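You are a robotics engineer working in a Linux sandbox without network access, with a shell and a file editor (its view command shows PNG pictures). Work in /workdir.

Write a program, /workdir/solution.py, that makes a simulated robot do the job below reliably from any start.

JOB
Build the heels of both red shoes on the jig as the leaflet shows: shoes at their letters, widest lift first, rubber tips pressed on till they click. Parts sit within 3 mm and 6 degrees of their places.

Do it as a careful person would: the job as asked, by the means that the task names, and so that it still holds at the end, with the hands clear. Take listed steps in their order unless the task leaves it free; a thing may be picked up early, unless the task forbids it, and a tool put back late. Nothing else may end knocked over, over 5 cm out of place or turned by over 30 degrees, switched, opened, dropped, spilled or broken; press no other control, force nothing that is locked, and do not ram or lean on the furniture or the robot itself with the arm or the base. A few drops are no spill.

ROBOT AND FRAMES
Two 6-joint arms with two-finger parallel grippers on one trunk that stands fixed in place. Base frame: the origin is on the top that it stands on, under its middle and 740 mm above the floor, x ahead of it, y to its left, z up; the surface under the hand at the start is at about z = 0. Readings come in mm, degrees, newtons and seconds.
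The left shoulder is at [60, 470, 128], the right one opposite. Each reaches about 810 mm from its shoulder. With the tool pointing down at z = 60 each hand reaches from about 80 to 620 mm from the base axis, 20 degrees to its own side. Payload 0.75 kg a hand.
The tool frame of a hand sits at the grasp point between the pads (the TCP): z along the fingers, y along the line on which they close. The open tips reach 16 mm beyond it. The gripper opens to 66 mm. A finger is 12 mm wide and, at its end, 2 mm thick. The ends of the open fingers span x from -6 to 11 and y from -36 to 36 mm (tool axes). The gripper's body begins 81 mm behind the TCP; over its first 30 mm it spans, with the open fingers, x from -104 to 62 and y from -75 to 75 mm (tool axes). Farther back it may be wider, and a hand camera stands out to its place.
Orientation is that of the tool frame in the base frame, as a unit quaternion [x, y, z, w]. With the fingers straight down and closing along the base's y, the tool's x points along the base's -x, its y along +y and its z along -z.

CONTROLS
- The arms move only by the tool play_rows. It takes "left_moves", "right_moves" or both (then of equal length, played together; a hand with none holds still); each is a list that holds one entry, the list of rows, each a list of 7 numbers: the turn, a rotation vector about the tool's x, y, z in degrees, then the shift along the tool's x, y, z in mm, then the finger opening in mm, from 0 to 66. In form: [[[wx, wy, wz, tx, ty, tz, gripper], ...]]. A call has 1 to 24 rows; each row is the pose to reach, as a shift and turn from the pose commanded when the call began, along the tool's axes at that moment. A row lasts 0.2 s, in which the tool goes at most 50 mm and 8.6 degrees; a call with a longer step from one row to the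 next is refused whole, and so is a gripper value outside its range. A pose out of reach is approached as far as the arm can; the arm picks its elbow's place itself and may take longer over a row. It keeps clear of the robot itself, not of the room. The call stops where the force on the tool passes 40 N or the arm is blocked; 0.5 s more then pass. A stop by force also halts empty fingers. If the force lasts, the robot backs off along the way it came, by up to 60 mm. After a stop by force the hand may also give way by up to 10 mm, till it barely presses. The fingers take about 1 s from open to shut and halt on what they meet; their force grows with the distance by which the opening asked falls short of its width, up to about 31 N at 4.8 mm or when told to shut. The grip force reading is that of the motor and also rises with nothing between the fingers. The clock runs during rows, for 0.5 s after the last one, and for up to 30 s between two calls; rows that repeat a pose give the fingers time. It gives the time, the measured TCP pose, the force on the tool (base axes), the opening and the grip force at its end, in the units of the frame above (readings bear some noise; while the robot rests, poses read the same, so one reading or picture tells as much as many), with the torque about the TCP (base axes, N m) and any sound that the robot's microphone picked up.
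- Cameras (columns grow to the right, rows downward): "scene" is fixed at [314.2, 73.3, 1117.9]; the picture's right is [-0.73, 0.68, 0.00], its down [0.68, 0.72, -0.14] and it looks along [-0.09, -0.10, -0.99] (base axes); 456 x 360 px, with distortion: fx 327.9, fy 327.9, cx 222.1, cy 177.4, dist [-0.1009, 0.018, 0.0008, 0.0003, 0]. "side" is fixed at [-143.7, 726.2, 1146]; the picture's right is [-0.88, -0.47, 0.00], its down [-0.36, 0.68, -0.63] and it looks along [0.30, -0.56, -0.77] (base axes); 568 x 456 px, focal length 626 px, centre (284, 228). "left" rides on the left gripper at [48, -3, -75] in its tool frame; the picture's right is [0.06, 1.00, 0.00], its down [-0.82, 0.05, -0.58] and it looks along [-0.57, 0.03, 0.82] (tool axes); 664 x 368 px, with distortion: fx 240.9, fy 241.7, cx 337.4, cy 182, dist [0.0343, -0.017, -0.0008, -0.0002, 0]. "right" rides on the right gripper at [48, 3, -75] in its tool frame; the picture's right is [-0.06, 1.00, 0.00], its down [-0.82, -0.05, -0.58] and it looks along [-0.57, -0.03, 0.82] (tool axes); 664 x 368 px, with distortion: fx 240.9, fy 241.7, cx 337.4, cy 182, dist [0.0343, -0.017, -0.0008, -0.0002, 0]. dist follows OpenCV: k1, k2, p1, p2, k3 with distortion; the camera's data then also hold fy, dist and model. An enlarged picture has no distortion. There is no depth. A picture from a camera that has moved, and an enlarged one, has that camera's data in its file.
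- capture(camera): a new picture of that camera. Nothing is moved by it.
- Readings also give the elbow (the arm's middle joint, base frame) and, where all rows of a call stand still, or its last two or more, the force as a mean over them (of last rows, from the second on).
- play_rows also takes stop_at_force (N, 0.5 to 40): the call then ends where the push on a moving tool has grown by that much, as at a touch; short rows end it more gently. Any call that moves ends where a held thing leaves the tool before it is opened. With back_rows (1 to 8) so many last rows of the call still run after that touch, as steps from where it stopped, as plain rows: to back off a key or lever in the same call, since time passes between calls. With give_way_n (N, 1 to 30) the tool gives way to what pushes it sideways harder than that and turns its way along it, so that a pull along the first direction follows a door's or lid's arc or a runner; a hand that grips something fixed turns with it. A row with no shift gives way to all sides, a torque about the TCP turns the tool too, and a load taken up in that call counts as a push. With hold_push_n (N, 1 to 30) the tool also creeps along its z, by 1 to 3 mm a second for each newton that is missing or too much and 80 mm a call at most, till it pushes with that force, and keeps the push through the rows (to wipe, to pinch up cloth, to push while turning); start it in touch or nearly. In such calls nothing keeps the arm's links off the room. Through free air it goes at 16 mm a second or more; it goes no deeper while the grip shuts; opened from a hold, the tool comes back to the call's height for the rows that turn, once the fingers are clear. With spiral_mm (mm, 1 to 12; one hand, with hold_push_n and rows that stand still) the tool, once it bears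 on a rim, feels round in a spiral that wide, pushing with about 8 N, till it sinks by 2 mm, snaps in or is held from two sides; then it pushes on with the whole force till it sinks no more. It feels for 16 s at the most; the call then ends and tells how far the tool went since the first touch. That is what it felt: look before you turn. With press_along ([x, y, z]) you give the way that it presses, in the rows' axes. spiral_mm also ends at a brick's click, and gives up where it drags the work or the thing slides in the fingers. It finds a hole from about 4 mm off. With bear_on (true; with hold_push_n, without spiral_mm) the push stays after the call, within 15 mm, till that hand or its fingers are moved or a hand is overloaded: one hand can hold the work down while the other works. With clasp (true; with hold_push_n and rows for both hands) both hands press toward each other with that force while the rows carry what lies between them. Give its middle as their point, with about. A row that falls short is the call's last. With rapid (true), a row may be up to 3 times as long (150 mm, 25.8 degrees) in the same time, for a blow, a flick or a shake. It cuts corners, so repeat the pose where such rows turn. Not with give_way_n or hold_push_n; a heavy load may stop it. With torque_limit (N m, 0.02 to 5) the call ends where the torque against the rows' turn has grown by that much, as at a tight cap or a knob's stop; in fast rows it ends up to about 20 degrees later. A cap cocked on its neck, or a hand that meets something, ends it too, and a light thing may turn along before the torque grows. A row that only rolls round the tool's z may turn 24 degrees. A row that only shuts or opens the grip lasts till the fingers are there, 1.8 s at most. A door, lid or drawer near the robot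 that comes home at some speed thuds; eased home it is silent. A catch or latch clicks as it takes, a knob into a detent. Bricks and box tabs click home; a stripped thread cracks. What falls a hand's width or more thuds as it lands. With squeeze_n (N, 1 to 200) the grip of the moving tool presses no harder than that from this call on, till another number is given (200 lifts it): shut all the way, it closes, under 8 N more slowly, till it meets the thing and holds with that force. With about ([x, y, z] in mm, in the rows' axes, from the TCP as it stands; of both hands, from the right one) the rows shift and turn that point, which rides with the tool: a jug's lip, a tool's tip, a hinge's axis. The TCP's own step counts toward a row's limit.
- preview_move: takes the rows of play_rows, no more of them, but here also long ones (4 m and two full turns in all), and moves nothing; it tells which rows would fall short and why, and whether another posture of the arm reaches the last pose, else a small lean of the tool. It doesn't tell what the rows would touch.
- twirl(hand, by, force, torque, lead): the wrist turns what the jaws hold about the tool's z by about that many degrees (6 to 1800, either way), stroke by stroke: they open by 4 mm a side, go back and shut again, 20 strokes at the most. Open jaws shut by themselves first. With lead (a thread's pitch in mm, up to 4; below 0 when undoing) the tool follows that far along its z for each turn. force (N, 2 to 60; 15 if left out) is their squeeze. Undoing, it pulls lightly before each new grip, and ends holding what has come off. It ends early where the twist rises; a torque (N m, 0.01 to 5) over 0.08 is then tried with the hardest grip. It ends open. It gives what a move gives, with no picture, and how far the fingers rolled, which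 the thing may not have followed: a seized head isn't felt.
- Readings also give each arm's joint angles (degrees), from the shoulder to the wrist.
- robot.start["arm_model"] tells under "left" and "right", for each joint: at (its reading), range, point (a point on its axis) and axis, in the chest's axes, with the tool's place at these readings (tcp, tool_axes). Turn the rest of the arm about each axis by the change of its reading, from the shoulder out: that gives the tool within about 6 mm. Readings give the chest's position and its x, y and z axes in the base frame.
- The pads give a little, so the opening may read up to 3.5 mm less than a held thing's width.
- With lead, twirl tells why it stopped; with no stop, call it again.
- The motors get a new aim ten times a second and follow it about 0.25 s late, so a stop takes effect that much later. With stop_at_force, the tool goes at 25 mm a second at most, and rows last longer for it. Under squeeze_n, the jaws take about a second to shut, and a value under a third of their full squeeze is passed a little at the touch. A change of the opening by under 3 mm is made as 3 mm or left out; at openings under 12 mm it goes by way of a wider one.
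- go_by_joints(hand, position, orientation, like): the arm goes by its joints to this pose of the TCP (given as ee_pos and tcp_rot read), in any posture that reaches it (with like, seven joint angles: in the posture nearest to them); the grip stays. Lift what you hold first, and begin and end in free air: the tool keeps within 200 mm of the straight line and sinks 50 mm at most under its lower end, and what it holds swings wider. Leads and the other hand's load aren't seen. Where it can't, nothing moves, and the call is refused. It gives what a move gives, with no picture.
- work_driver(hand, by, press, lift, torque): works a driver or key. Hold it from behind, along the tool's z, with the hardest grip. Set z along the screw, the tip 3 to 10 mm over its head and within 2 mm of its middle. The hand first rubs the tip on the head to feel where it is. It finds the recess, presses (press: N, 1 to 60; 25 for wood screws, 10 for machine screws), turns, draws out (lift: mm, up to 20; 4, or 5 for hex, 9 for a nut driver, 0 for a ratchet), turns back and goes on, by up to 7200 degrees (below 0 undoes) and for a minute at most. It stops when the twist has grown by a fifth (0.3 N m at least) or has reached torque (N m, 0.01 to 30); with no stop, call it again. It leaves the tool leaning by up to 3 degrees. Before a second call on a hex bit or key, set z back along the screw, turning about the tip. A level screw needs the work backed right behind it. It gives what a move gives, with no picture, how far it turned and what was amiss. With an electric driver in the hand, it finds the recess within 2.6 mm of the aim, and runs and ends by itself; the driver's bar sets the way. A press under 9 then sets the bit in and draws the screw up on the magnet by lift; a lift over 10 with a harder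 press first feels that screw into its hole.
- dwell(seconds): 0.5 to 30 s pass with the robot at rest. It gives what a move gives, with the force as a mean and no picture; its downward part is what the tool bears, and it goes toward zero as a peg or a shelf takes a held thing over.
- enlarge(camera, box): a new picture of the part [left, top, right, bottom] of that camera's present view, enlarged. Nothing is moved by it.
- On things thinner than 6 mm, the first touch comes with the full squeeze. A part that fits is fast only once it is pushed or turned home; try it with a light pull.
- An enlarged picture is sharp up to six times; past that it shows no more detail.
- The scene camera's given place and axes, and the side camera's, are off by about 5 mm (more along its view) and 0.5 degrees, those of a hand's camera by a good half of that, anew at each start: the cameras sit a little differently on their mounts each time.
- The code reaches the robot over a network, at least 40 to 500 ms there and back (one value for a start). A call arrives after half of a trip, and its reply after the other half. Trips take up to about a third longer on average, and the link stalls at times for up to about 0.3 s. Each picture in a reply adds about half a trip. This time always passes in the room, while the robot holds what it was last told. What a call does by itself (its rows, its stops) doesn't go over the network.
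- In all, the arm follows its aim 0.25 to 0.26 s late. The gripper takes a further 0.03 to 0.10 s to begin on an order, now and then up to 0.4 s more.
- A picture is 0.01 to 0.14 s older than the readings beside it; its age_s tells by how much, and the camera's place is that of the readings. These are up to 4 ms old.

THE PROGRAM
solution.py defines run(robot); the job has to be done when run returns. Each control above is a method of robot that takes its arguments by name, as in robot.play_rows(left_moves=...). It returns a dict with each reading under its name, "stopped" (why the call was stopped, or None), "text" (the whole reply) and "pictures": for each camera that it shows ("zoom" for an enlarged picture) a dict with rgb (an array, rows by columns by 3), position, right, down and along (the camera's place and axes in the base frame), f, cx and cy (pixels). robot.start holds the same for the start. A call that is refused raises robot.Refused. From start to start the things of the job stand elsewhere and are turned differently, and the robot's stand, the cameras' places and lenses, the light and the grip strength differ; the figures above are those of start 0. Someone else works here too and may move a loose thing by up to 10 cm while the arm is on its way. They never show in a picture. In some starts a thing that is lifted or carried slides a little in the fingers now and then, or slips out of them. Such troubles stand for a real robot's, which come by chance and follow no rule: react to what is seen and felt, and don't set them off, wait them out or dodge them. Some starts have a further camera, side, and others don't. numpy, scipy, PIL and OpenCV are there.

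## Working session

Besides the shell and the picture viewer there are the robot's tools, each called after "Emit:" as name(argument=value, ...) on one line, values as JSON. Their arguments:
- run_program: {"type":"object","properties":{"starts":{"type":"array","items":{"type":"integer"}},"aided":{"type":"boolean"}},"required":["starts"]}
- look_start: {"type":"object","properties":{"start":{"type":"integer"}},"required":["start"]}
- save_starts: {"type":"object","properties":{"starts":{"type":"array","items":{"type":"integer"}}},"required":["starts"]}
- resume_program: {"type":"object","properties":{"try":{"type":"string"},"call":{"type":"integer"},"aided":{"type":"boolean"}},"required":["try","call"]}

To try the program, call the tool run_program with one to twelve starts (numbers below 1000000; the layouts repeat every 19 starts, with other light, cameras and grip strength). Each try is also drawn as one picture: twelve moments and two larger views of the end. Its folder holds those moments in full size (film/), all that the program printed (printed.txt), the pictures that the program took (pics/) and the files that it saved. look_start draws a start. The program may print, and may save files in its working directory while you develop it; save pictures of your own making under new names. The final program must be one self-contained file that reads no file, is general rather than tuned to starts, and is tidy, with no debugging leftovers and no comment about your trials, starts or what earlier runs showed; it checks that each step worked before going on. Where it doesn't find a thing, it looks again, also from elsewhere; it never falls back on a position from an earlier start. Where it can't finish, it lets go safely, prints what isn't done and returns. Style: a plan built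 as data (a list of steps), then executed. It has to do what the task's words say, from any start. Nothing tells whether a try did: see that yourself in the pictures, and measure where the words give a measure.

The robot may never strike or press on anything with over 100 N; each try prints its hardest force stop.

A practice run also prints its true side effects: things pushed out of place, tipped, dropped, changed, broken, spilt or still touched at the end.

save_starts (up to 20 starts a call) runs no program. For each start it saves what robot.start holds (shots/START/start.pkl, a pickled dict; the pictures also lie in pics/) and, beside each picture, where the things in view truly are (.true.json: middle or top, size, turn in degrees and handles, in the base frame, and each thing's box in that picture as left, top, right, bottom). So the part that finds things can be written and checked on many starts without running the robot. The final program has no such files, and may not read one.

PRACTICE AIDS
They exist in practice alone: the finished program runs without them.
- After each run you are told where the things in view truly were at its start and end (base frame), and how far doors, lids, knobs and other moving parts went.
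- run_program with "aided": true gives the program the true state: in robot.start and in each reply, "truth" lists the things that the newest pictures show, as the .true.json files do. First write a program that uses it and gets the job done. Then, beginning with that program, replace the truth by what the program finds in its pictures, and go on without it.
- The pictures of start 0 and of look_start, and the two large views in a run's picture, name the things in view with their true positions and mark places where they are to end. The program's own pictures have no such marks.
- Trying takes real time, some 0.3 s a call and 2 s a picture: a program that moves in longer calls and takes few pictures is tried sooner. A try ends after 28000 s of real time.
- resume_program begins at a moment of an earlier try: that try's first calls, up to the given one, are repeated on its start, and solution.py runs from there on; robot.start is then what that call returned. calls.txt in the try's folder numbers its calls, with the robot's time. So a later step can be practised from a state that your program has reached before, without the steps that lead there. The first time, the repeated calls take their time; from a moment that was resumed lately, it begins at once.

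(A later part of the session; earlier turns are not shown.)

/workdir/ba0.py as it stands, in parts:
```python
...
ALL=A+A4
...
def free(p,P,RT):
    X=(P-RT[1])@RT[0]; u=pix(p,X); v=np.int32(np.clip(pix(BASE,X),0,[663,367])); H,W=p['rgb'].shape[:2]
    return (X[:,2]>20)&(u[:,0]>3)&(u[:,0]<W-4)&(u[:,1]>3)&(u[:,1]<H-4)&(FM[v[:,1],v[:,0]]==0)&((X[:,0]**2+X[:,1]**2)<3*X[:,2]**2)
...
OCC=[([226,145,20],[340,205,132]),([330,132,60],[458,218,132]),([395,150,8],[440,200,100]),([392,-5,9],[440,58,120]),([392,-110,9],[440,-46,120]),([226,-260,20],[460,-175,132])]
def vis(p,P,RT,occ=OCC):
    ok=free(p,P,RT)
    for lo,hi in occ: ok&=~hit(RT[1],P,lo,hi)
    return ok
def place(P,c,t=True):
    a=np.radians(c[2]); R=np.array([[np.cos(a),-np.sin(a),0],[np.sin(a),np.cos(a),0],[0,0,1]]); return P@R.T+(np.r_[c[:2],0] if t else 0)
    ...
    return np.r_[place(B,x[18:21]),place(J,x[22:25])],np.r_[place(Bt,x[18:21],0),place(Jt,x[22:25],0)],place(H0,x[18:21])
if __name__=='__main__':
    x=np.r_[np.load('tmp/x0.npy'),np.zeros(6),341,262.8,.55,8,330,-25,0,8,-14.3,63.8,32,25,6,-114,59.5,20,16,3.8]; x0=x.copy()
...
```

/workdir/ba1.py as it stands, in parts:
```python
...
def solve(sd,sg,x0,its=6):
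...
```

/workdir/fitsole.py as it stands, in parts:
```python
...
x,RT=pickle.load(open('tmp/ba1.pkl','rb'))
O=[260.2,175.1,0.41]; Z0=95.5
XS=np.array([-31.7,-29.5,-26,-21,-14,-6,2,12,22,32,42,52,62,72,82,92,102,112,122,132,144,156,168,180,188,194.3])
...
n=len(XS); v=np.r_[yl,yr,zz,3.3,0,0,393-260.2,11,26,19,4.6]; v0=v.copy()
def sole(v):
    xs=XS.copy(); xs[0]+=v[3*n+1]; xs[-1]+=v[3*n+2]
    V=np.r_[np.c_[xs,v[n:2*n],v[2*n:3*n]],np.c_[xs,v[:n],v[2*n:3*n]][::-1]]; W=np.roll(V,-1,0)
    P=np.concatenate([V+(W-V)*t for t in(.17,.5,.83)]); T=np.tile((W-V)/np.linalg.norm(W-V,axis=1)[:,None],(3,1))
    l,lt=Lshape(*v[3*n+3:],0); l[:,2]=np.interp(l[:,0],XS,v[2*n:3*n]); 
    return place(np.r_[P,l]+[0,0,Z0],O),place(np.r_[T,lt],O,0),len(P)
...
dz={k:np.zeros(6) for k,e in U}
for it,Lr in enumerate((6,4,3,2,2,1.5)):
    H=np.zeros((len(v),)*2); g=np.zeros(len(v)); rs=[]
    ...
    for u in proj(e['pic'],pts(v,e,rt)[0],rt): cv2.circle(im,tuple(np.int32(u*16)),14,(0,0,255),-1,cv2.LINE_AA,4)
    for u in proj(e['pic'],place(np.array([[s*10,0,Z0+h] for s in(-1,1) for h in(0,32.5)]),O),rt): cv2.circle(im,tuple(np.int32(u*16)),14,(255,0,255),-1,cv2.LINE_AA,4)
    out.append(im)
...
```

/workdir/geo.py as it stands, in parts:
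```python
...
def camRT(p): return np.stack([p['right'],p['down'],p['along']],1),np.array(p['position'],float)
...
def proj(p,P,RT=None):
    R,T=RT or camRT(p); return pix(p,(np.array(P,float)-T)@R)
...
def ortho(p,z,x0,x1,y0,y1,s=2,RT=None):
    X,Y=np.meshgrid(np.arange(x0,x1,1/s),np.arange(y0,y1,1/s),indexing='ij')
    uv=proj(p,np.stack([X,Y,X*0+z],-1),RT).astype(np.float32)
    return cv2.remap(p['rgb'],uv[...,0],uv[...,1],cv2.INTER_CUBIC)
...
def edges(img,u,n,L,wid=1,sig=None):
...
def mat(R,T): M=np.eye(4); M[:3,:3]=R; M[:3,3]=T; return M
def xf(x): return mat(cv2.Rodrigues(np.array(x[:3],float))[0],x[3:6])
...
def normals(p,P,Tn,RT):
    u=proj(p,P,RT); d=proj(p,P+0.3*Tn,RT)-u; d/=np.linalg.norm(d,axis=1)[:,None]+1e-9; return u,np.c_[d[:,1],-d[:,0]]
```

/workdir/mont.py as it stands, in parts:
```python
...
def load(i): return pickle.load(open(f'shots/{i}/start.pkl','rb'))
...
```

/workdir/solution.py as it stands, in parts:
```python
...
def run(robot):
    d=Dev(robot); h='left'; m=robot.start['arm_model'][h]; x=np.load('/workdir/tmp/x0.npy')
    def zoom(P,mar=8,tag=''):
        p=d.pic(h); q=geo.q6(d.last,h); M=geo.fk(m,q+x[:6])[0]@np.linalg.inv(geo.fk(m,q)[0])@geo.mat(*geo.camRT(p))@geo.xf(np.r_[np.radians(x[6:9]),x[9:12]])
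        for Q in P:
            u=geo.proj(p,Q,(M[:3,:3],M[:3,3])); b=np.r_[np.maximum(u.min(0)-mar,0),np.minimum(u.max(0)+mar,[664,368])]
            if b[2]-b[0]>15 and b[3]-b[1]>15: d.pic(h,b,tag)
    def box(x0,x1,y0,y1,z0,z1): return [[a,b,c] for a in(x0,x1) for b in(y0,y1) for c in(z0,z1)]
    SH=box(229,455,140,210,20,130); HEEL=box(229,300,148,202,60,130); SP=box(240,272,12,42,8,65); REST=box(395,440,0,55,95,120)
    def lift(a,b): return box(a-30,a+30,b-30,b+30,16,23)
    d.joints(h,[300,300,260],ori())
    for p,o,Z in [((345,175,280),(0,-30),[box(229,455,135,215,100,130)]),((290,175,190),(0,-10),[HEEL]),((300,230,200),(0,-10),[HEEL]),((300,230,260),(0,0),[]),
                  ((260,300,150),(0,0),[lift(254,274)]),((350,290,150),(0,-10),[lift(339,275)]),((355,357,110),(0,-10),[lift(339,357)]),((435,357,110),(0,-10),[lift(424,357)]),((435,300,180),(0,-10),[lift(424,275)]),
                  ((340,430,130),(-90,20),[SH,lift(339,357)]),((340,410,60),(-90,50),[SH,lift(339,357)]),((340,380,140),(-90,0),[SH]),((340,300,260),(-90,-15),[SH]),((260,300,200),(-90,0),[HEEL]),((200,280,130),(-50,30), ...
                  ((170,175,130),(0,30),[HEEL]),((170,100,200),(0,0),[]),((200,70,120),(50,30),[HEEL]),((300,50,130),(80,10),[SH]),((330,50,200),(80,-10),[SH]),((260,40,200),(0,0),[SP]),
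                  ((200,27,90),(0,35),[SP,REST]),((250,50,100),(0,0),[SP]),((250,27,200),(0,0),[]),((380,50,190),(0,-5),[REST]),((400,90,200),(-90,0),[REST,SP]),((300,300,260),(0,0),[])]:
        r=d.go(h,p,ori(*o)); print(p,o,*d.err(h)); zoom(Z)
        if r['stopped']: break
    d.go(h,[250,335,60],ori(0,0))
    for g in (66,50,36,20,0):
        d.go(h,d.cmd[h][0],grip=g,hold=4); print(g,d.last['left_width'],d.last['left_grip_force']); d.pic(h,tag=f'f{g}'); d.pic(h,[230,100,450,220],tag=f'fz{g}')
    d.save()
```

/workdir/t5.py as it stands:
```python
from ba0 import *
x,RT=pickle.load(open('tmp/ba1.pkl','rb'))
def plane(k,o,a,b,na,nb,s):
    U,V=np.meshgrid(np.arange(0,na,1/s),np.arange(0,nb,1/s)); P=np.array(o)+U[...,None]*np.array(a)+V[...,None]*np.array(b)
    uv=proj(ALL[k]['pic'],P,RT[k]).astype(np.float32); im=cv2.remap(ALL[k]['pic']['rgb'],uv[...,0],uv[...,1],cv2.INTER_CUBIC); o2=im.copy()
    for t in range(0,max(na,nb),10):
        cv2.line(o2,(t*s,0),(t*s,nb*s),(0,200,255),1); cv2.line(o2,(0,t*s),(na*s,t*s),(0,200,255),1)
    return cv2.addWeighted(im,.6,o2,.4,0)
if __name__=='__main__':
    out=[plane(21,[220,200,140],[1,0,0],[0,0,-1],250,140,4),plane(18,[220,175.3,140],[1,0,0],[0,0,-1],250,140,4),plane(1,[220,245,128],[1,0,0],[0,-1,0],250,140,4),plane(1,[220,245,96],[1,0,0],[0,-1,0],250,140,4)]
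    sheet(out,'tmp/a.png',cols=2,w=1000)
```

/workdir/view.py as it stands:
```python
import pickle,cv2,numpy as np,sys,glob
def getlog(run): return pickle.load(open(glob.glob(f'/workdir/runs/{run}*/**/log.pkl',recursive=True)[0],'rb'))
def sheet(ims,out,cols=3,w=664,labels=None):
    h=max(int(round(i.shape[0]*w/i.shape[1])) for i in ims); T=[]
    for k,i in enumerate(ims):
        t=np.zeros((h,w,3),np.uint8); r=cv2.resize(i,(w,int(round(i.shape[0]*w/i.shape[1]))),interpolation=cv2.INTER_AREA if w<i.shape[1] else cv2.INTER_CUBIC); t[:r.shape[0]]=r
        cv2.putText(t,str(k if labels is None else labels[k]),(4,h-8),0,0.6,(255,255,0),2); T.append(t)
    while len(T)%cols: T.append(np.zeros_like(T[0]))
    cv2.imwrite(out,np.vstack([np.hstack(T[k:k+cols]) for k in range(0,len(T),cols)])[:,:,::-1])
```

View /workdir/tmp/a.png

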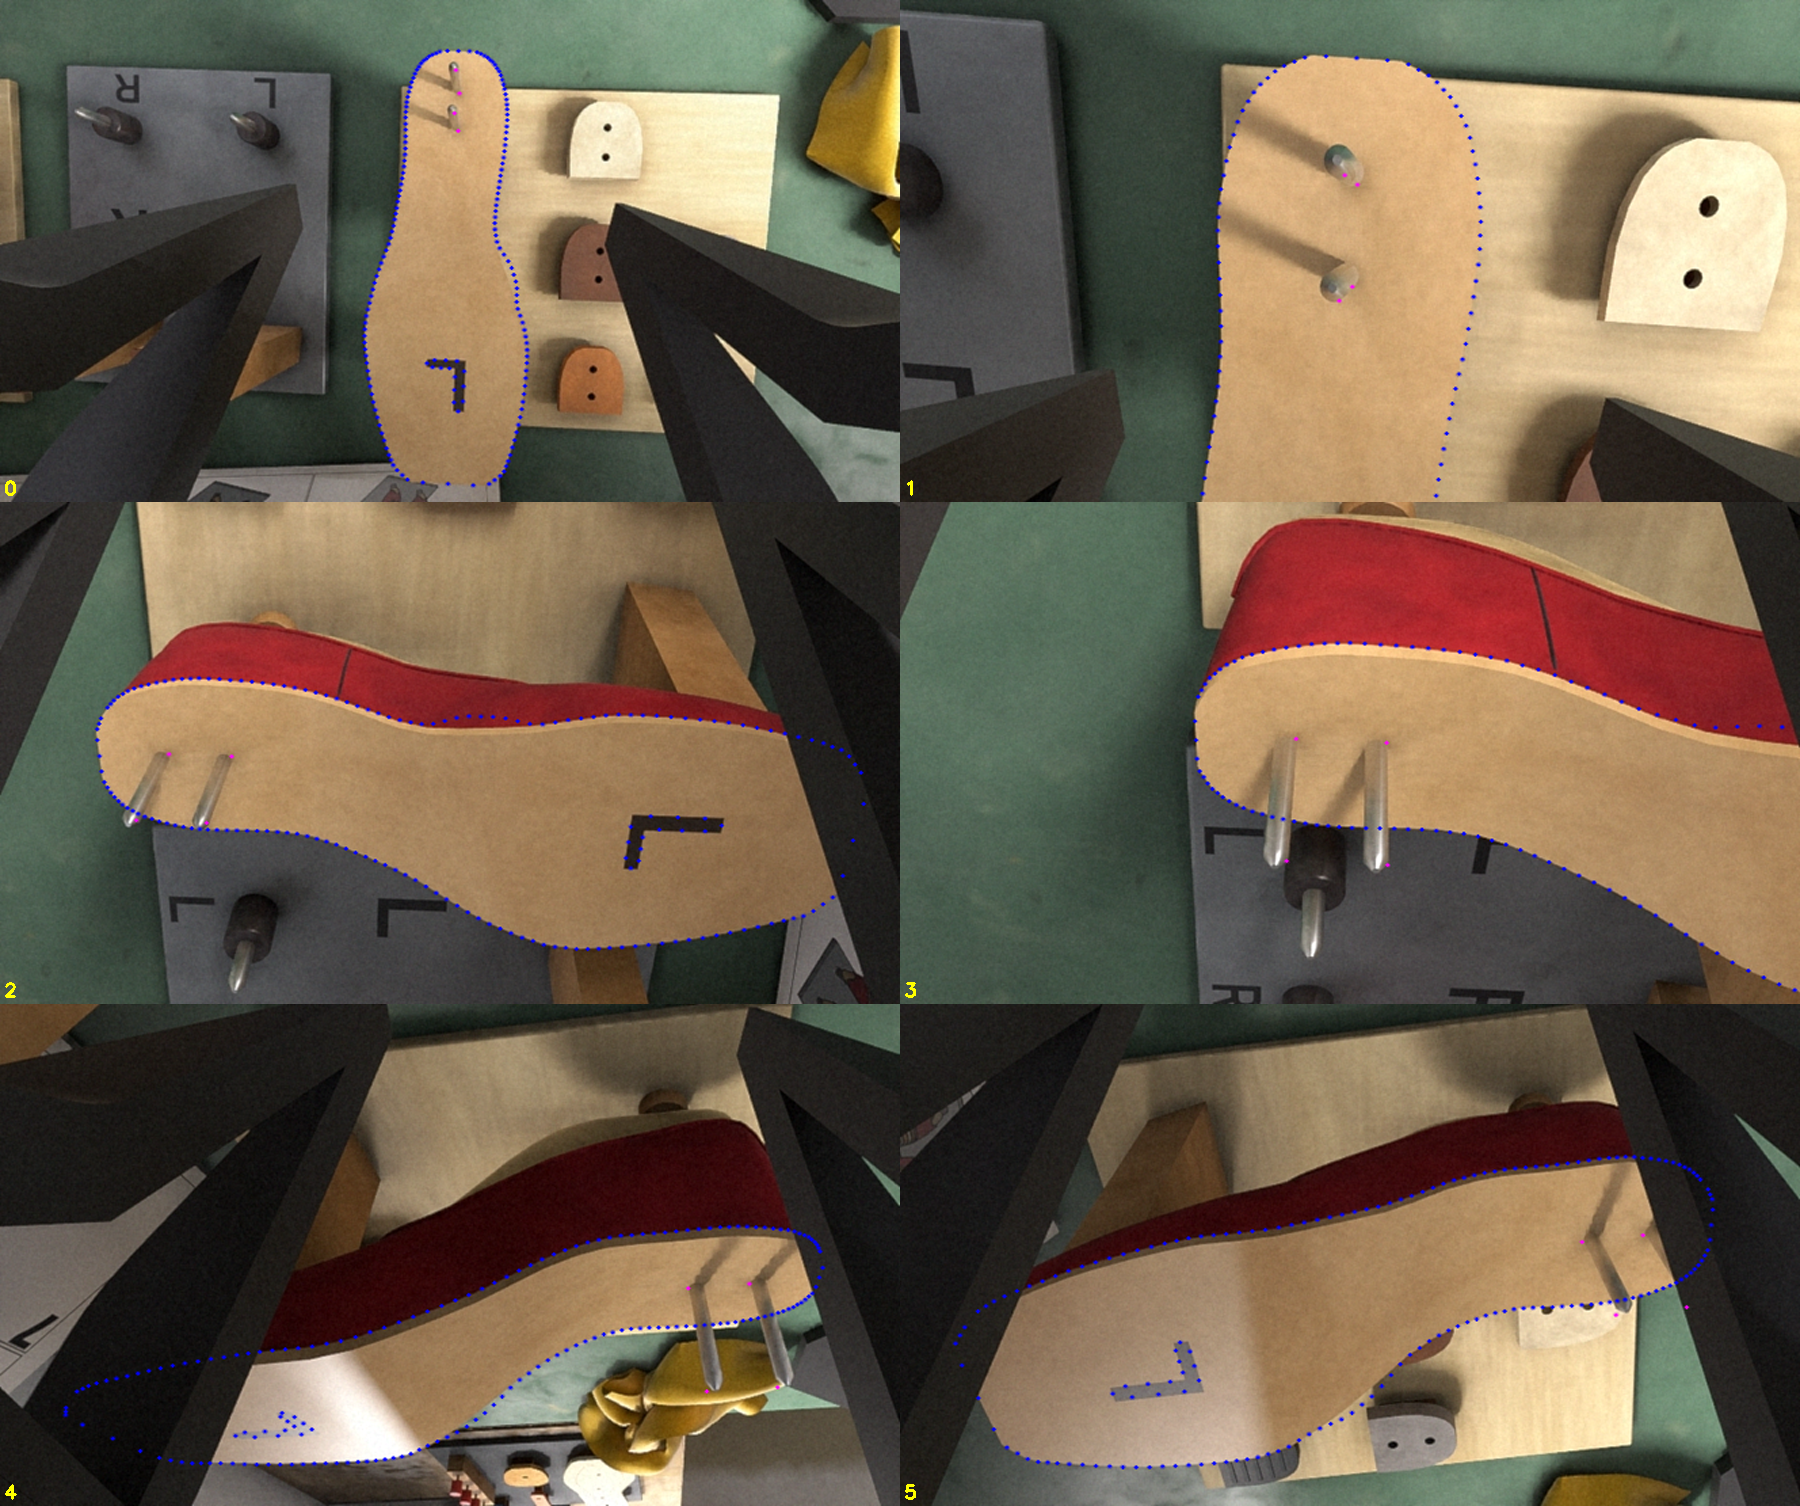

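```bash
cd /workdir; python3 - <<'E'
s=open('fitsole.py').read()
a=s.index('O=[260.2'); b=s.index('def sole')
s=s[:a]+'''O=[258.2,173.8,0.41]; Z0=96
XS=np.array([-30,-27.8,-24.2,-19,-12,-4,4,14,24,34,44,54,64,74,84,94,104,114,124,134,146,158,170,182,190,197.])
yl=np.array([7.7,13.9,18.2,21.7,24.2,26.1,26.7,26.4,25.8,24.5,23.4,22.4,21.9,23.8,26.5,30.3,34.3,38.2,40.3,40.6,40.0,39.0,36.8,34.0,31.3,23.0])+1.3
yr=np.array([-10.4,-16.5,-20.9,-24.3,-26.8,-28.7,-29.3,-29.0,-28.9,-29.5,-30.5,-31.5,-31.9,-33.0,-35.5,-37.8,-39.3,-41.0,-41.4,-40.2,-38.2,-35.6,-32.1,-28.2,-24.4,-16.1])+1.3
zz=np.array([0.4,0.5,0.5,0.5,0.5,0.4,0.4,0.5,0.4,0.8,3.2,7.1,12.1,17.6,23.1,28.1,31.8,34.0,34.4,34.5,34.4,34.5,34.4,34.1,34.6,34.3])-.5
n=len(XS); v=np.r_[yl,yr,zz,3.3,0,0,132.85,10.8,25.7,18.8,4.5]; v0=v.copy()
'''+s[b:]
s=s.replace('(6,4,3,2,2,1.5)','(3,2,2,2,1.5,1.5)').replace('Z0+h] for s in(-1,1) for h in(0,32.5)','Z0+h] for s in(-1,1) for h in(0,33)')
open('fitsole.py','w').write(s)
E
python3 fitsole.py | tail -2
cat > t6.py <<'E'
import t5; from t5 import *
v,R2=pickle.load(open('tmp/sole.pkl','rb')); RT.update(R2)
out=[plane(28,[238.2,173.8,135],[1,0,0],[0,0,-1],50,50,10),plane(30,[238.2,173.8,135],[1,0,0],[0,0,-1],50,50,10),plane(35,[238.2,173.8,135],[1,0,0],[0,0,-1],50,50,10),plane(32,[248.2,193.8,135],[0,-1,0],[0,0,-1],50,50,10),
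 plane(18,[238.2,173.8,50],[1,0,0],[0,0,-1],50,50,10),plane(37,[238.2,173.8,50],[1,0,0],[0,0,-1],50,50,10),plane(24,[238.2,173.8,50],[1,0,0],[0,0,-1],50,50,10),plane(44,[402,57,130],[0,-1,0],[0,0,-1],62,62,8),
 plane(43,[256,57,70],[0,-1,0],[0,0,-1],70,70,7),plane(26,[220,27,70],[1,0,0],[0,0,-1],70,70,7),plane(28,[220,27,70],[1,0,0],[0,0,-1],70,70,7),plane(49,[380,62,115],[1,0,0],[0,-1,0],70,70,7)]
sheet(out,'tmp/a.png',cols=4,w=490)
E
python3 t6.py
```

```text
[[-30.0, -27.8, -24.2, -19.0, -12.0, -4.0, 4.0, 14.0, 24.0, 34.0, 44.0, 54.0, 64.0, 74.0, 84.0, 94.0, 104.0, 114.0, 124.0, 134.0, 146.0, 158.0, 170.0, 182.0, 190.0, 197.0], [8.9, 14.8, 19.4, 23.0, 25.5, 27.3, 27.9, 27.6, 27.0, 25.7, 24.6, 23.6, 23.1, 24.5, 28.1, 32.1, 35.7, 39.4, 41.6, 41.8, 41.2, 40.1, 37.9, 35.1, 32.4, 24.2], [-9.0, -14.9, -19.5, -23.1, -25.6, -27.5, -28.1, -27.7, -27.7, -28.3, -29.3, -30.3, -30.7, -31.7, -34.3, -36.5, -38.1, -39.8, -40.2, -38.9, -37.0, -34.4, -30.7, -26.9, -22.9, -15.0], [-0.0, 0.0, 0.0, 0.0, 0.0, -0.0, 0.0, 0.0, -0.0, 0.4, 2.8, 6.7, 11.8, 17.2, 22.7, 27.6, 31.4, 33.6, 33.9, 34.0, 34.0, 34.0, 33.9, 33.7, 34.1, 33.9]]
[  3.41  -0.12  -0.1  132.7   10.71  25.76  18.74   4.52]
```

View /workdir/tmp/a.png

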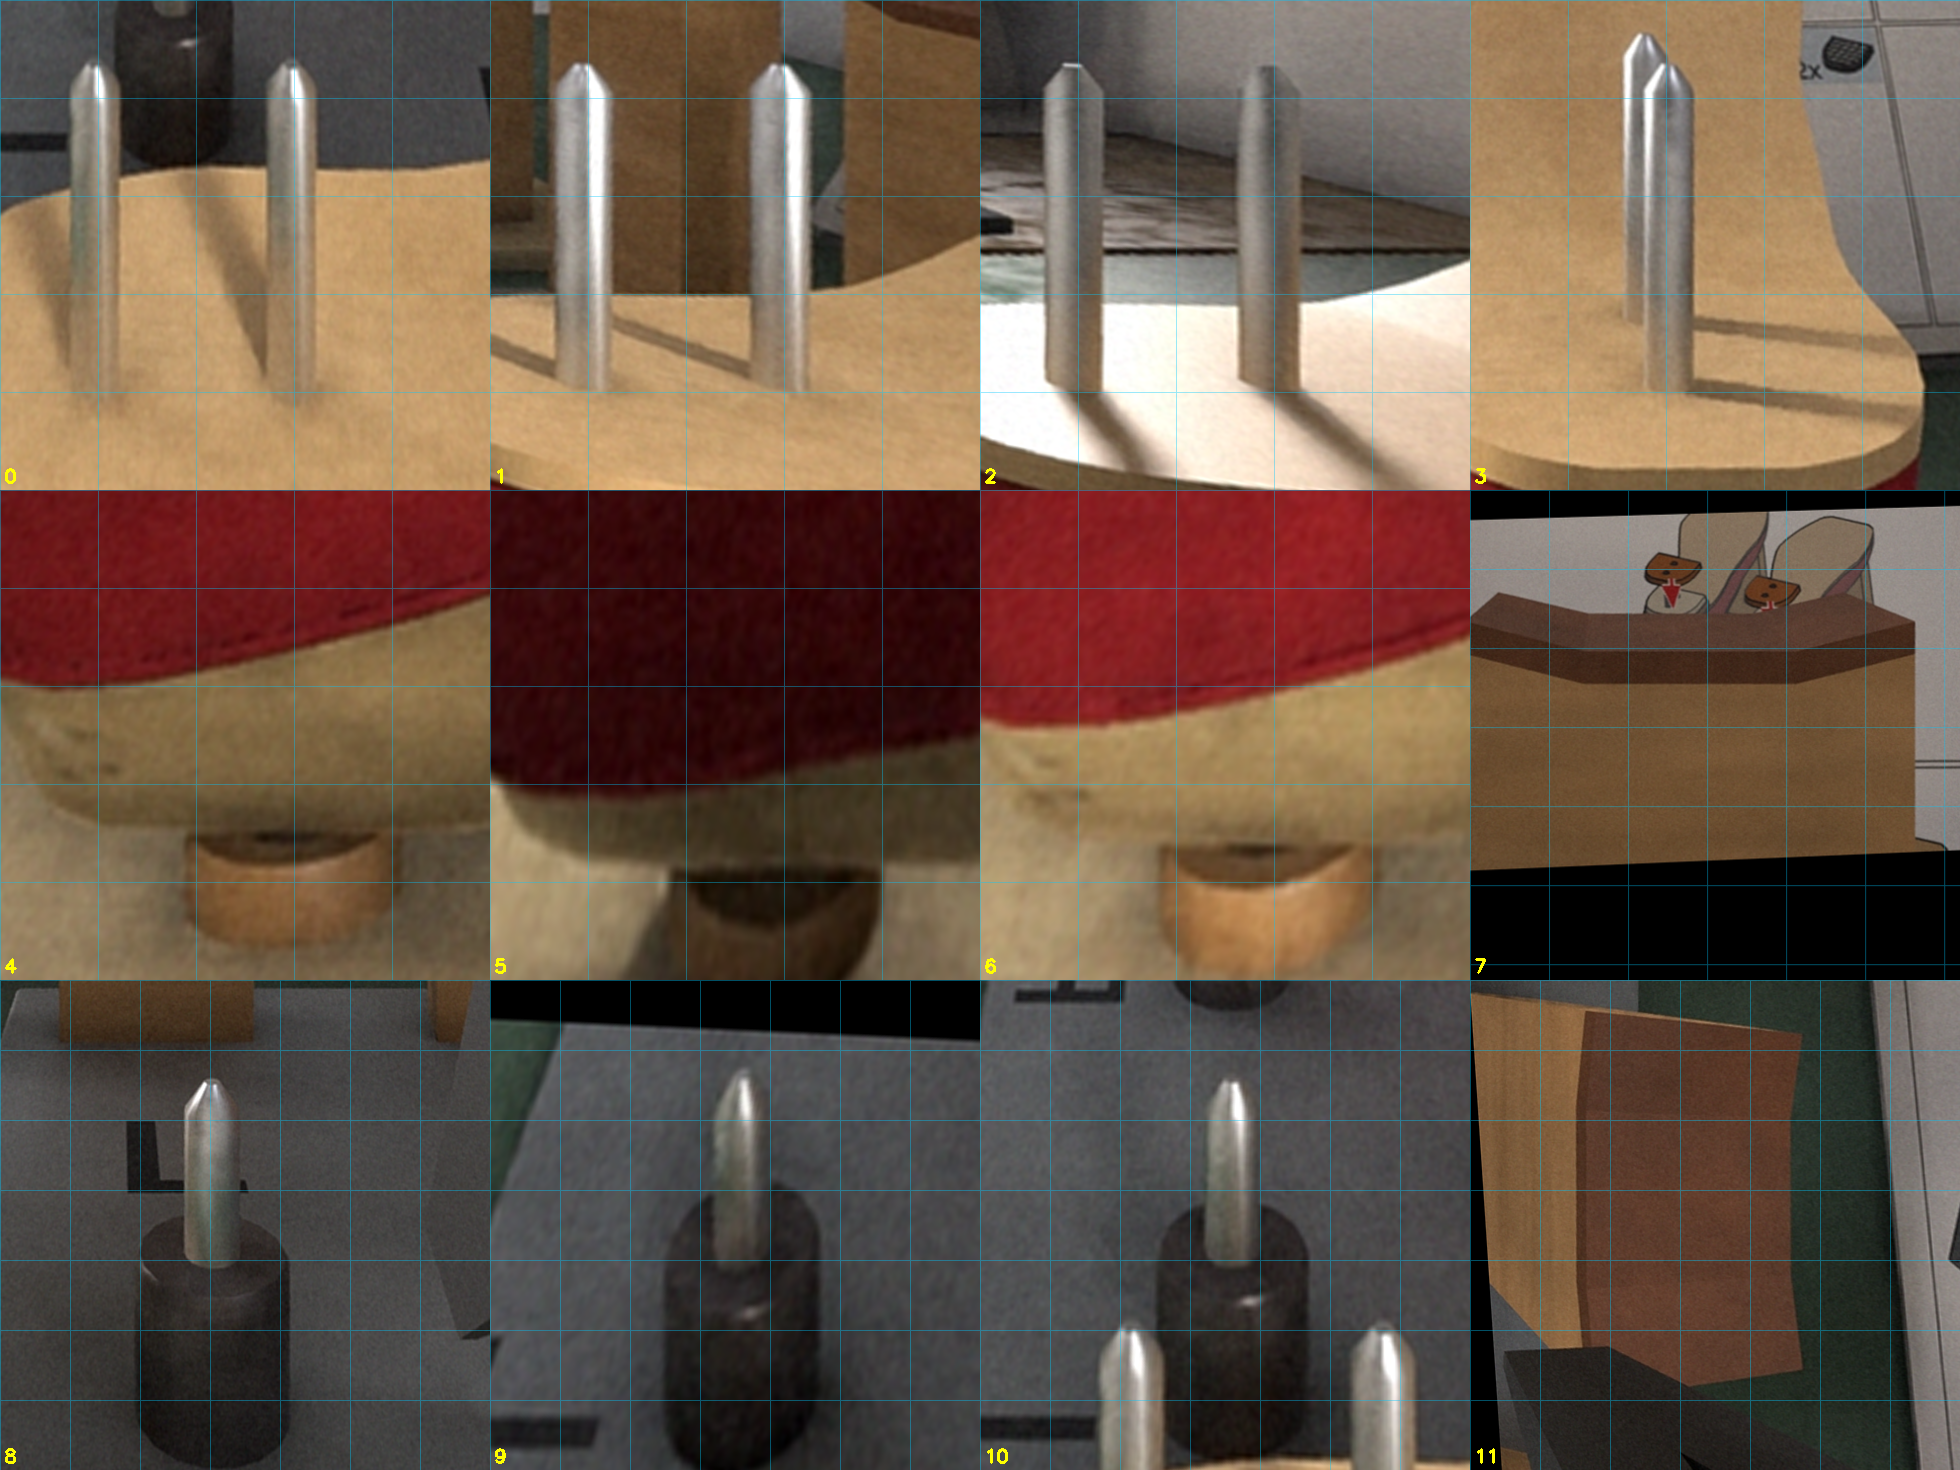

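```bash
cd /workdir
cat > fitfing.py <<'E'
from ba0 import *
x,RT=pickle.load(open('tmp/ba1.pkl','rb'))
F=[e for e in A if e['tag']]
def camtool(e):
    T=mat(Rot.from_quat(e['left_tcp_rot']).as_matrix(),e['left_ee_pos']); return np.linalg.inv(T)@mat(*camRT(e['pic']))
Ks=np.array([camtool(e) for e in ALL]); K=Ks.mean(0); K[:3,:3]=Rot.from_matrix(K[:3,:3]).as_matrix(); print(K.round(4),Rot.from_matrix(K[:3,:3]).as_quat())
Kt=K@xf(np.r_[np.radians(x[6:9]),x[9:12]]); print(Kt[:3,3])
# clicked (zoom): near corner inner, far corner inner, near outer
C={66:[(64,77),(76,145),(557,106),(540,170)],50:[(126,80),(133,147),(497,103),(484,167)],36:[(179,83),(183,149),(446,100),(436,164)],20:[(239,87),(240,152),(387,97),(380,161)]}
def tri(pts):
    def f(v): return np.concatenate([proj(e['pic'],[[v[0],s*(g/2)+v[1]*s+v[3],v[2]]],(Kt[:3,:3],Kt[:3,3]))[0]-u for e,g,s,u in pts])
    s=least_squares(f,[0,0,10,0]); return s.x.round(2),s.fun.std().round(2)
Z={int(e['tag'][2:]):e for e in F if e['tag'][1]=='z'}; W={int(e['tag'][1:]):e for e in F if e['tag'][1]!='z'}
for j in (0,1): print(tri([(Z[g],g,s,np.array(C[g][j+(s+1)])) for g in C for s in(-1,1)]))
# plain pictures: notch on top silhouette, inner far edge bottom, lobe
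print('notch',tri([(W[66],66,-1,(85,165)),(W[50],50,-1,(127,169)),(W[36],36,-1,(146,168)),(W[66],66,1,(568,190)),(W[50],50,1,(533,190))]))
print('hole apex',tri([(W[g],g,s,u) for g,s,u in((66,-1,(138,359)),(50,-1,(176,360)),(36,-1,(208,361)),(20,-1,(246,361)))]))
sheet([cv2.resize(W[g]['pic']['rgb'],None,fx=1.5,fy=1.5) for g in(66,50)],'tmp/a.png',cols=2,w=996)
for g in (66,50,36,20):
    im=W[g]['pic']['rgb'].astype(float); m=(im[...,0]<110)&(im.max(2)-im.min(2)<22); print(g,[(v,[int(u) for u in np.nonzero(np.diff(m[v].astype(int)))[0]][:40:1]) for v in (175,)])
E
python3 fitfing.py
```

```text
[[  0.06  -0.82  -0.58  47.59]
 [  1.     0.05   0.04  -2.79]
 [ -0.    -0.58   0.82 -74.75]
 [  0.     0.     0.     1.  ]] [-0.22 -0.21  0.65  0.69]
[ 46.68  -0.61 -75.9 ]
(array([ 8.19, -0.16, 16.22,  0.15]), np.float64(0.59))
(array([-1.91, -0.04, 16.89,  0.24]), np.float64(0.5))
notch (array([ 11.98,  27.28, -24.93,   0.67]), np.float64(2.81))
hole apex (array([-17.41, 310.58, -54.51, 303.75]), np.float64(0.32))
66 [(175, [240, 427, 439, 441, 447, 448, 542])]
50 [(175, [261, 405, 415, 420, 421, 422, 425, 427, 431, 432, 515])]
36 [(175, [259, 260, 279, 387, 393, 398, 399, 400, 402, 403, 407, 409, 494])]
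20 [(175, [59, 263, 265, 268, 269, 270, 272, 278, 288, 296, 366, 370, 382, 383, 387, 389, 390, 397, 398, 402, 404, 465])]
```

View /workdir/tmp/a.png

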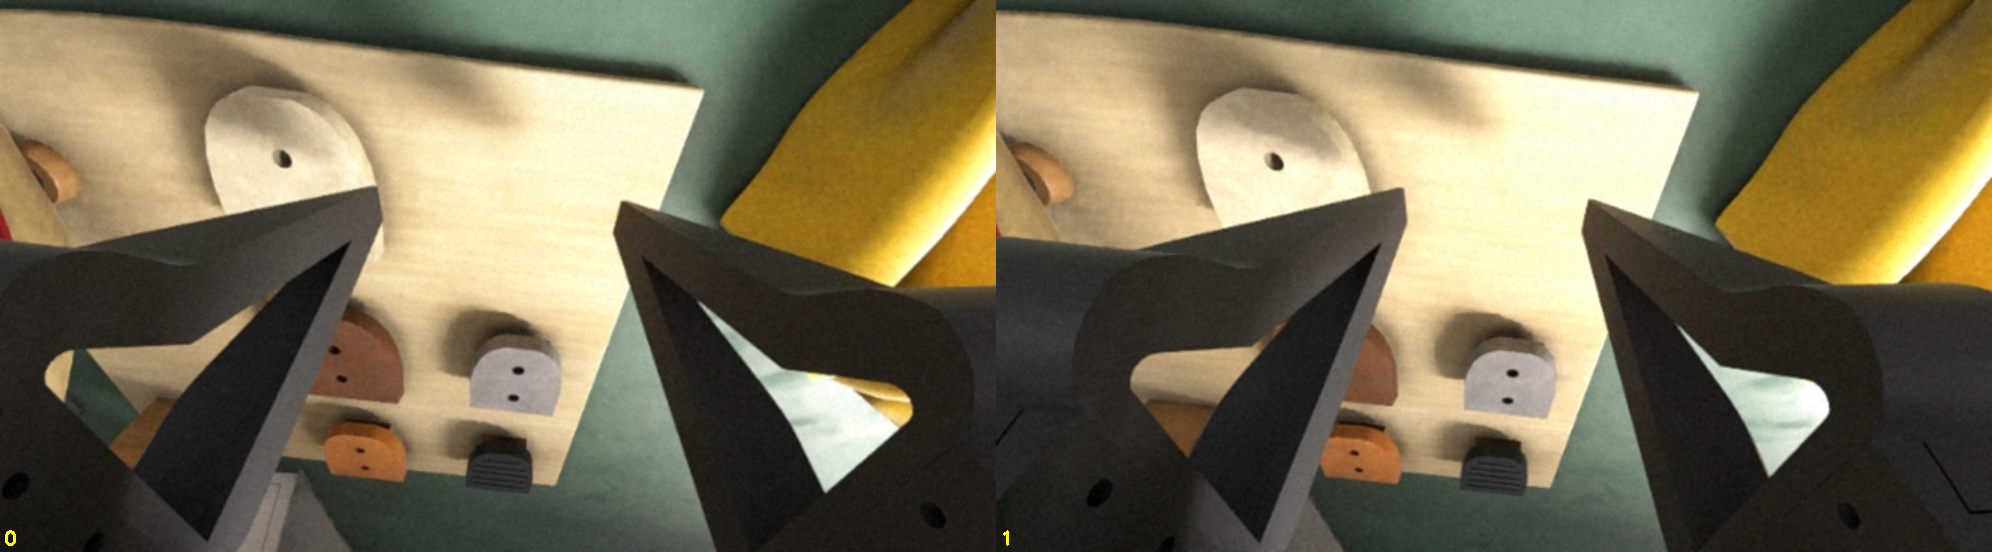

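```bash
cd /workdir
cat > fitrest.py <<'E'
from ba0 import *
x,RT=pickle.load(open('tmp/ba1.pkl','rb')); RT.update(pickle.load(open('tmp/sole.pkl','rb'))[1])
for e in ALL: e['img']=cv2.GaussianBlur(e['pic']['rgb'].astype(np.float32),(0,0),0.7)/100
def seg(a,b,n): a,b=np.array(a,float),np.array(b,float); return a+(b-a)*((np.arange(n)+.5)/n)[:,None],np.tile((b-a)/np.linalg.norm(b-a),(n,1))
def fit(fn,v,views,Ls=(4,3,2,2),sg=2):
    v=np.array(v,float); v0=v.copy()
    for Lr in Ls:
        H=np.eye(len(v))/sg**2; g=-H@(v-v0); rs=[]
        for e,rt in views:
            p=e['pic']; z=p['f']/241; P,T,ok=fn(v,e,rt)
            if ok.sum()<2: continue
            u,nn=normals(p,P[ok],T[ok],rt); t,gr=edges(e['img'],u,nn,int(Lr*z+.9),sig=Lr*z*.8); u2=u+nn*t[:,None]
            f=lambda v:((proj(p,fn(v,e,rt)[0][ok],rt)-u2)*nn).sum(1)/max(1,z/1.5)
            r=f(v); w=(gr>.05)/(1+(r/(Lr/4))**2)/.3**2; J=np.array([(f(v+1e-2*np.eye(len(v))[i])-r)/1e-2 for i in range(len(v))]).T
            H+=J.T@(J*w[:,None]); g-=J.T@(w*r); rs.append(r[gr>.05])
        v=v+np.linalg.solve(H,g)
    print(v.round(2).tolist(),(np.median(abs(np.concatenate(rs)))*1.48).round(2)); return v
def cat(L): return np.concatenate([l[0] for l in L]),np.concatenate([l[1] for l in L])
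if __name__=='__main__':
    V=[(ALL[k],RT[k]) for k in RT]
    def rest(v,e,rt):
        L=[];ok=[]
        for (x0,x1,y0,y1) in ((v[0],v[1],v[2],v[3]),(v[0],v[1],v[4],v[5])):
            for xx,sx in((x0,-1),(x1,1)):
                for yy,sy in((y0,-1),(y1,1)):
                    s=seg([330+xx,-25+yy,14],[330+xx,-25+yy,105],8); d=rt[1]-s[0]; L.append(s); ok.append((d[:,0]*sx>0)!=(d[:,1]*sy>0))
        P,T=cat(L); return P,T,np.concatenate(ok)&vis(e['pic'],P,rt,OCC[:3]+OCC[5:])
    fit(rest,[72,102,25.5,81.5,-81.5,-25.5],V)
    def spin(v,e,rt):
        a=np.linspace(0,2*np.pi,24,endpoint=False); N=np.c_[np.cos(a),np.sin(a),0*a]; T=np.c_[-N[:,1],N[:,0],0*a]; L=[];ok=[]
        for y in (v[1],v[2]):
            for z,s in((v[4],-1),(v[5],1)):
                P=N*v[3]+[330+v[0],-25+y,z]; L.append((P,T)); ok.append(((rt[1]-P)*N).sum(1)*s>0)
        P,T=cat(L); return P,T,np.concatenate(ok)&vis(e['pic'],P,rt)
    fit(spin,[-74,52,-52,11,31.5,9],V,(2,2,1.5,1.5))
    # lifts
    XN=np.array([-28.75,-26.6,-22.9,-17.4,-9,2.3,25.4]); YN=np.array([7.7,13.3,18.3,22.1,25.1,26.3,25.75])
    for name,k,c,sx,sy,zt in(('brown',10,(0,12),1,1,23),('cream',8,(-85,12),.942,.931,23),('orange',16,(85,12),.886,.863,23),('grey',12,(0,94),.833,.798,23),('tip',14,(85,94),.78,.735,23.2)):
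        def lift(v,e,rt):
            xs,ys=v[3:10],v[10:17]; Vx=np.r_[np.c_[xs,-ys],np.c_[xs,ys][::-1]]; L=[];ok=[]
            for j,(a,b) in enumerate(zip(Vx,np.roll(Vx,-1,0))):
                d=(b-a)/np.linalg.norm(b-a); N=np.array([d[1],-d[0],.15])
                for z,s,kk in((zt,-1,1),(16,1,1+v[17]/100)):
                    P,T=seg([*a*kk,z],[*b*kk,z],4 if np.linalg.norm(b-a)>9 else 2); P=place(place(P,v[:3])+[*c,0],x[18:21]); T=place(T,[0,0,v[2]+x[20]],0); L.append((P,T)); ok.append(((rt[1]-P)@N)*s>0)
            if name!='tip':
                a=np.linspace(0,2*np.pi,16,endpoint=False); N=np.c_[np.cos(a),np.sin(a),0*a]; T=np.c_[-N[:,1],N[:,0],0*a]
                for s in(-10,10): L.append((place(place(N*v[18]+[s,0,23],v[:3])+[*c,0],x[18:21]),T)); ok.append(a>-1)
            P,T=cat(L); return P,T,np.concatenate(ok)&free(e['pic'],P,rt)
        print(name); fit(lift,[0,0,0,*XN*sx,*YN*sy,4,2.87],[(ALL[k],RT[k])]+([(ALL[19],RT[19])] if 0 else []),(2,1.5,1,1,.7),1)
    F=[e for e in A if e['tag'] and e['tag'][-2:] not in('f0','z0')]
    def camtool(e): return np.linalg.inv(mat(Rot.from_quat(e['left_tcp_rot']).as_matrix(),e['left_ee_pos']))@mat(*camRT(e['pic']))
    K=np.mean([camtool(e) for e in ALL],0); K[:3,:3]=Rot.from_matrix(K[:3,:3]).as_matrix(); K=K@xf(np.r_[np.radians(x[6:9]),x[9:12]]); K[1,3]-=.2
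    def fing(v,e,rt):
        L=[]; g=e['left_width']/2
        for s in(-1,1):
            f=lambda a,b,c:[a,s*(g+b),c]
            L+=[seg(f(v[0],v[1],v[2]),f(v[3],v[4],v[5]),4),seg(f(v[3],v[4],v[5]),f(v[6],v[7],-25),12),seg(f(v[10],v[11],v[2]),f(v[8],v[9],-5),10)]
        P,T=cat(L); u=proj(e['pic'],P,rt); return P,T,(u[:,0]>3)&(u[:,0]<660)&(u[:,1]>3)&(u[:,1]<365)
    v=fit(fing,[8.2,0,16.3,-1.9,0,16.6,-12,1,11,12,8.2,1.2],[(e,(K[:3,:3],K[:3,3])) for e in F],(10,8,6,4,3,2,1.5,1),3)
    out=[]
    for e in (F[0],F[1],F[4],F[5]):
        im=e['pic']['rgb'].copy()
        for u in proj(e['pic'],fing(v,e,(K[:3,:3],K[:3,3]))[0],(K[:3,:3],K[:3,3])): cv2.circle(im,tuple(np.int32(u*16)),20,(0,255,255),-1,cv2.LINE_AA,4)
        out.append(im)
    acc=[]
    for c,ks in (((208,240,-95,-63),(64+18,64+20,64+21,64+23,45,47)),((310,352,-98,-56),(6,27,53,25,64-10,64+1-10))):
        ims=[ortho(ALL[k]['pic'],9,*c,12,RT[k]) for k in ks if k in RT and vis(ALL[k]['pic'],np.array([[a,b,9.] for a in c[:2] for b in c[2:]]),RT[k]).all()]; print(len(ims))
        if ims:
            im=np.uint8(np.clip(np.mean(ims,0)*2,0,255))
            for t in range(0,500,60): cv2.line(im,(t,0),(t,600),(0,160,255),1); cv2.line(im,(0,t),(600,t),(0,160,255),1)
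            cv2.imwrite(f'tmp/R{len(acc)}.png',im); acc.append(np.pad(im,((0,504-im.shape[0]),(0,664-im.shape[1]),(0,0))))
    sheet(out+acc,'tmp/a.png',cols=2)
E
python3 fitrest.py
```

```text
[68.53, 101.84, 25.98, 82.17, -83.12, -25.82] 0.3
[-74.04, 51.8, -52.34, 10.75, 31.04, 9.41] 0.26
brown
[-0.85, 0.69, 0.11, -27.84, -26.69, -22.79, -17.5, -8.79, 2.45, 25.34, 7.84, 13.58, 18.19, 21.85, 24.85, 26.45, 25.75, 3.41, 2.85] 0.04
cream
[0.35, -0.6, 0.05, -27.0, -25.04, -21.55, -16.73, -8.35, 2.23, 23.97, 7.71, 12.38, 17.0, 20.42, 23.2, 24.72, 24.08, 3.68, 2.85] 0.05
orange
[-0.02, -0.25, 0.17, -25.34, -23.54, -20.5, -15.52, -7.89, 2.06, 22.47, 6.87, 11.32, 15.63, 18.94, 21.46, 22.89, 22.35, 3.86, 2.85] 0.04
grey
[-0.03, -0.26, -0.15, -23.94, -22.26, -19.21, -14.79, -7.46, 1.99, 21.19, 6.17, 10.69, 14.6, 17.59, 19.97, 21.32, 20.68, 3.99, 2.85] 0.1
tip
[0.01, -0.57, 0.32, -22.34, -20.81, -18.07, -13.72, -6.94, 1.85, 20.01, 5.76, 10.26, 13.57, 16.49, 18.68, 19.99, 19.45, 4.93, 2.87] 0.09
[8.19, -0.06, 17.03, -1.86, -0.14, 16.71, -17.06, 4.1, 12.25, 11.56, 8.16, 0.98] 0.16
5
4
```

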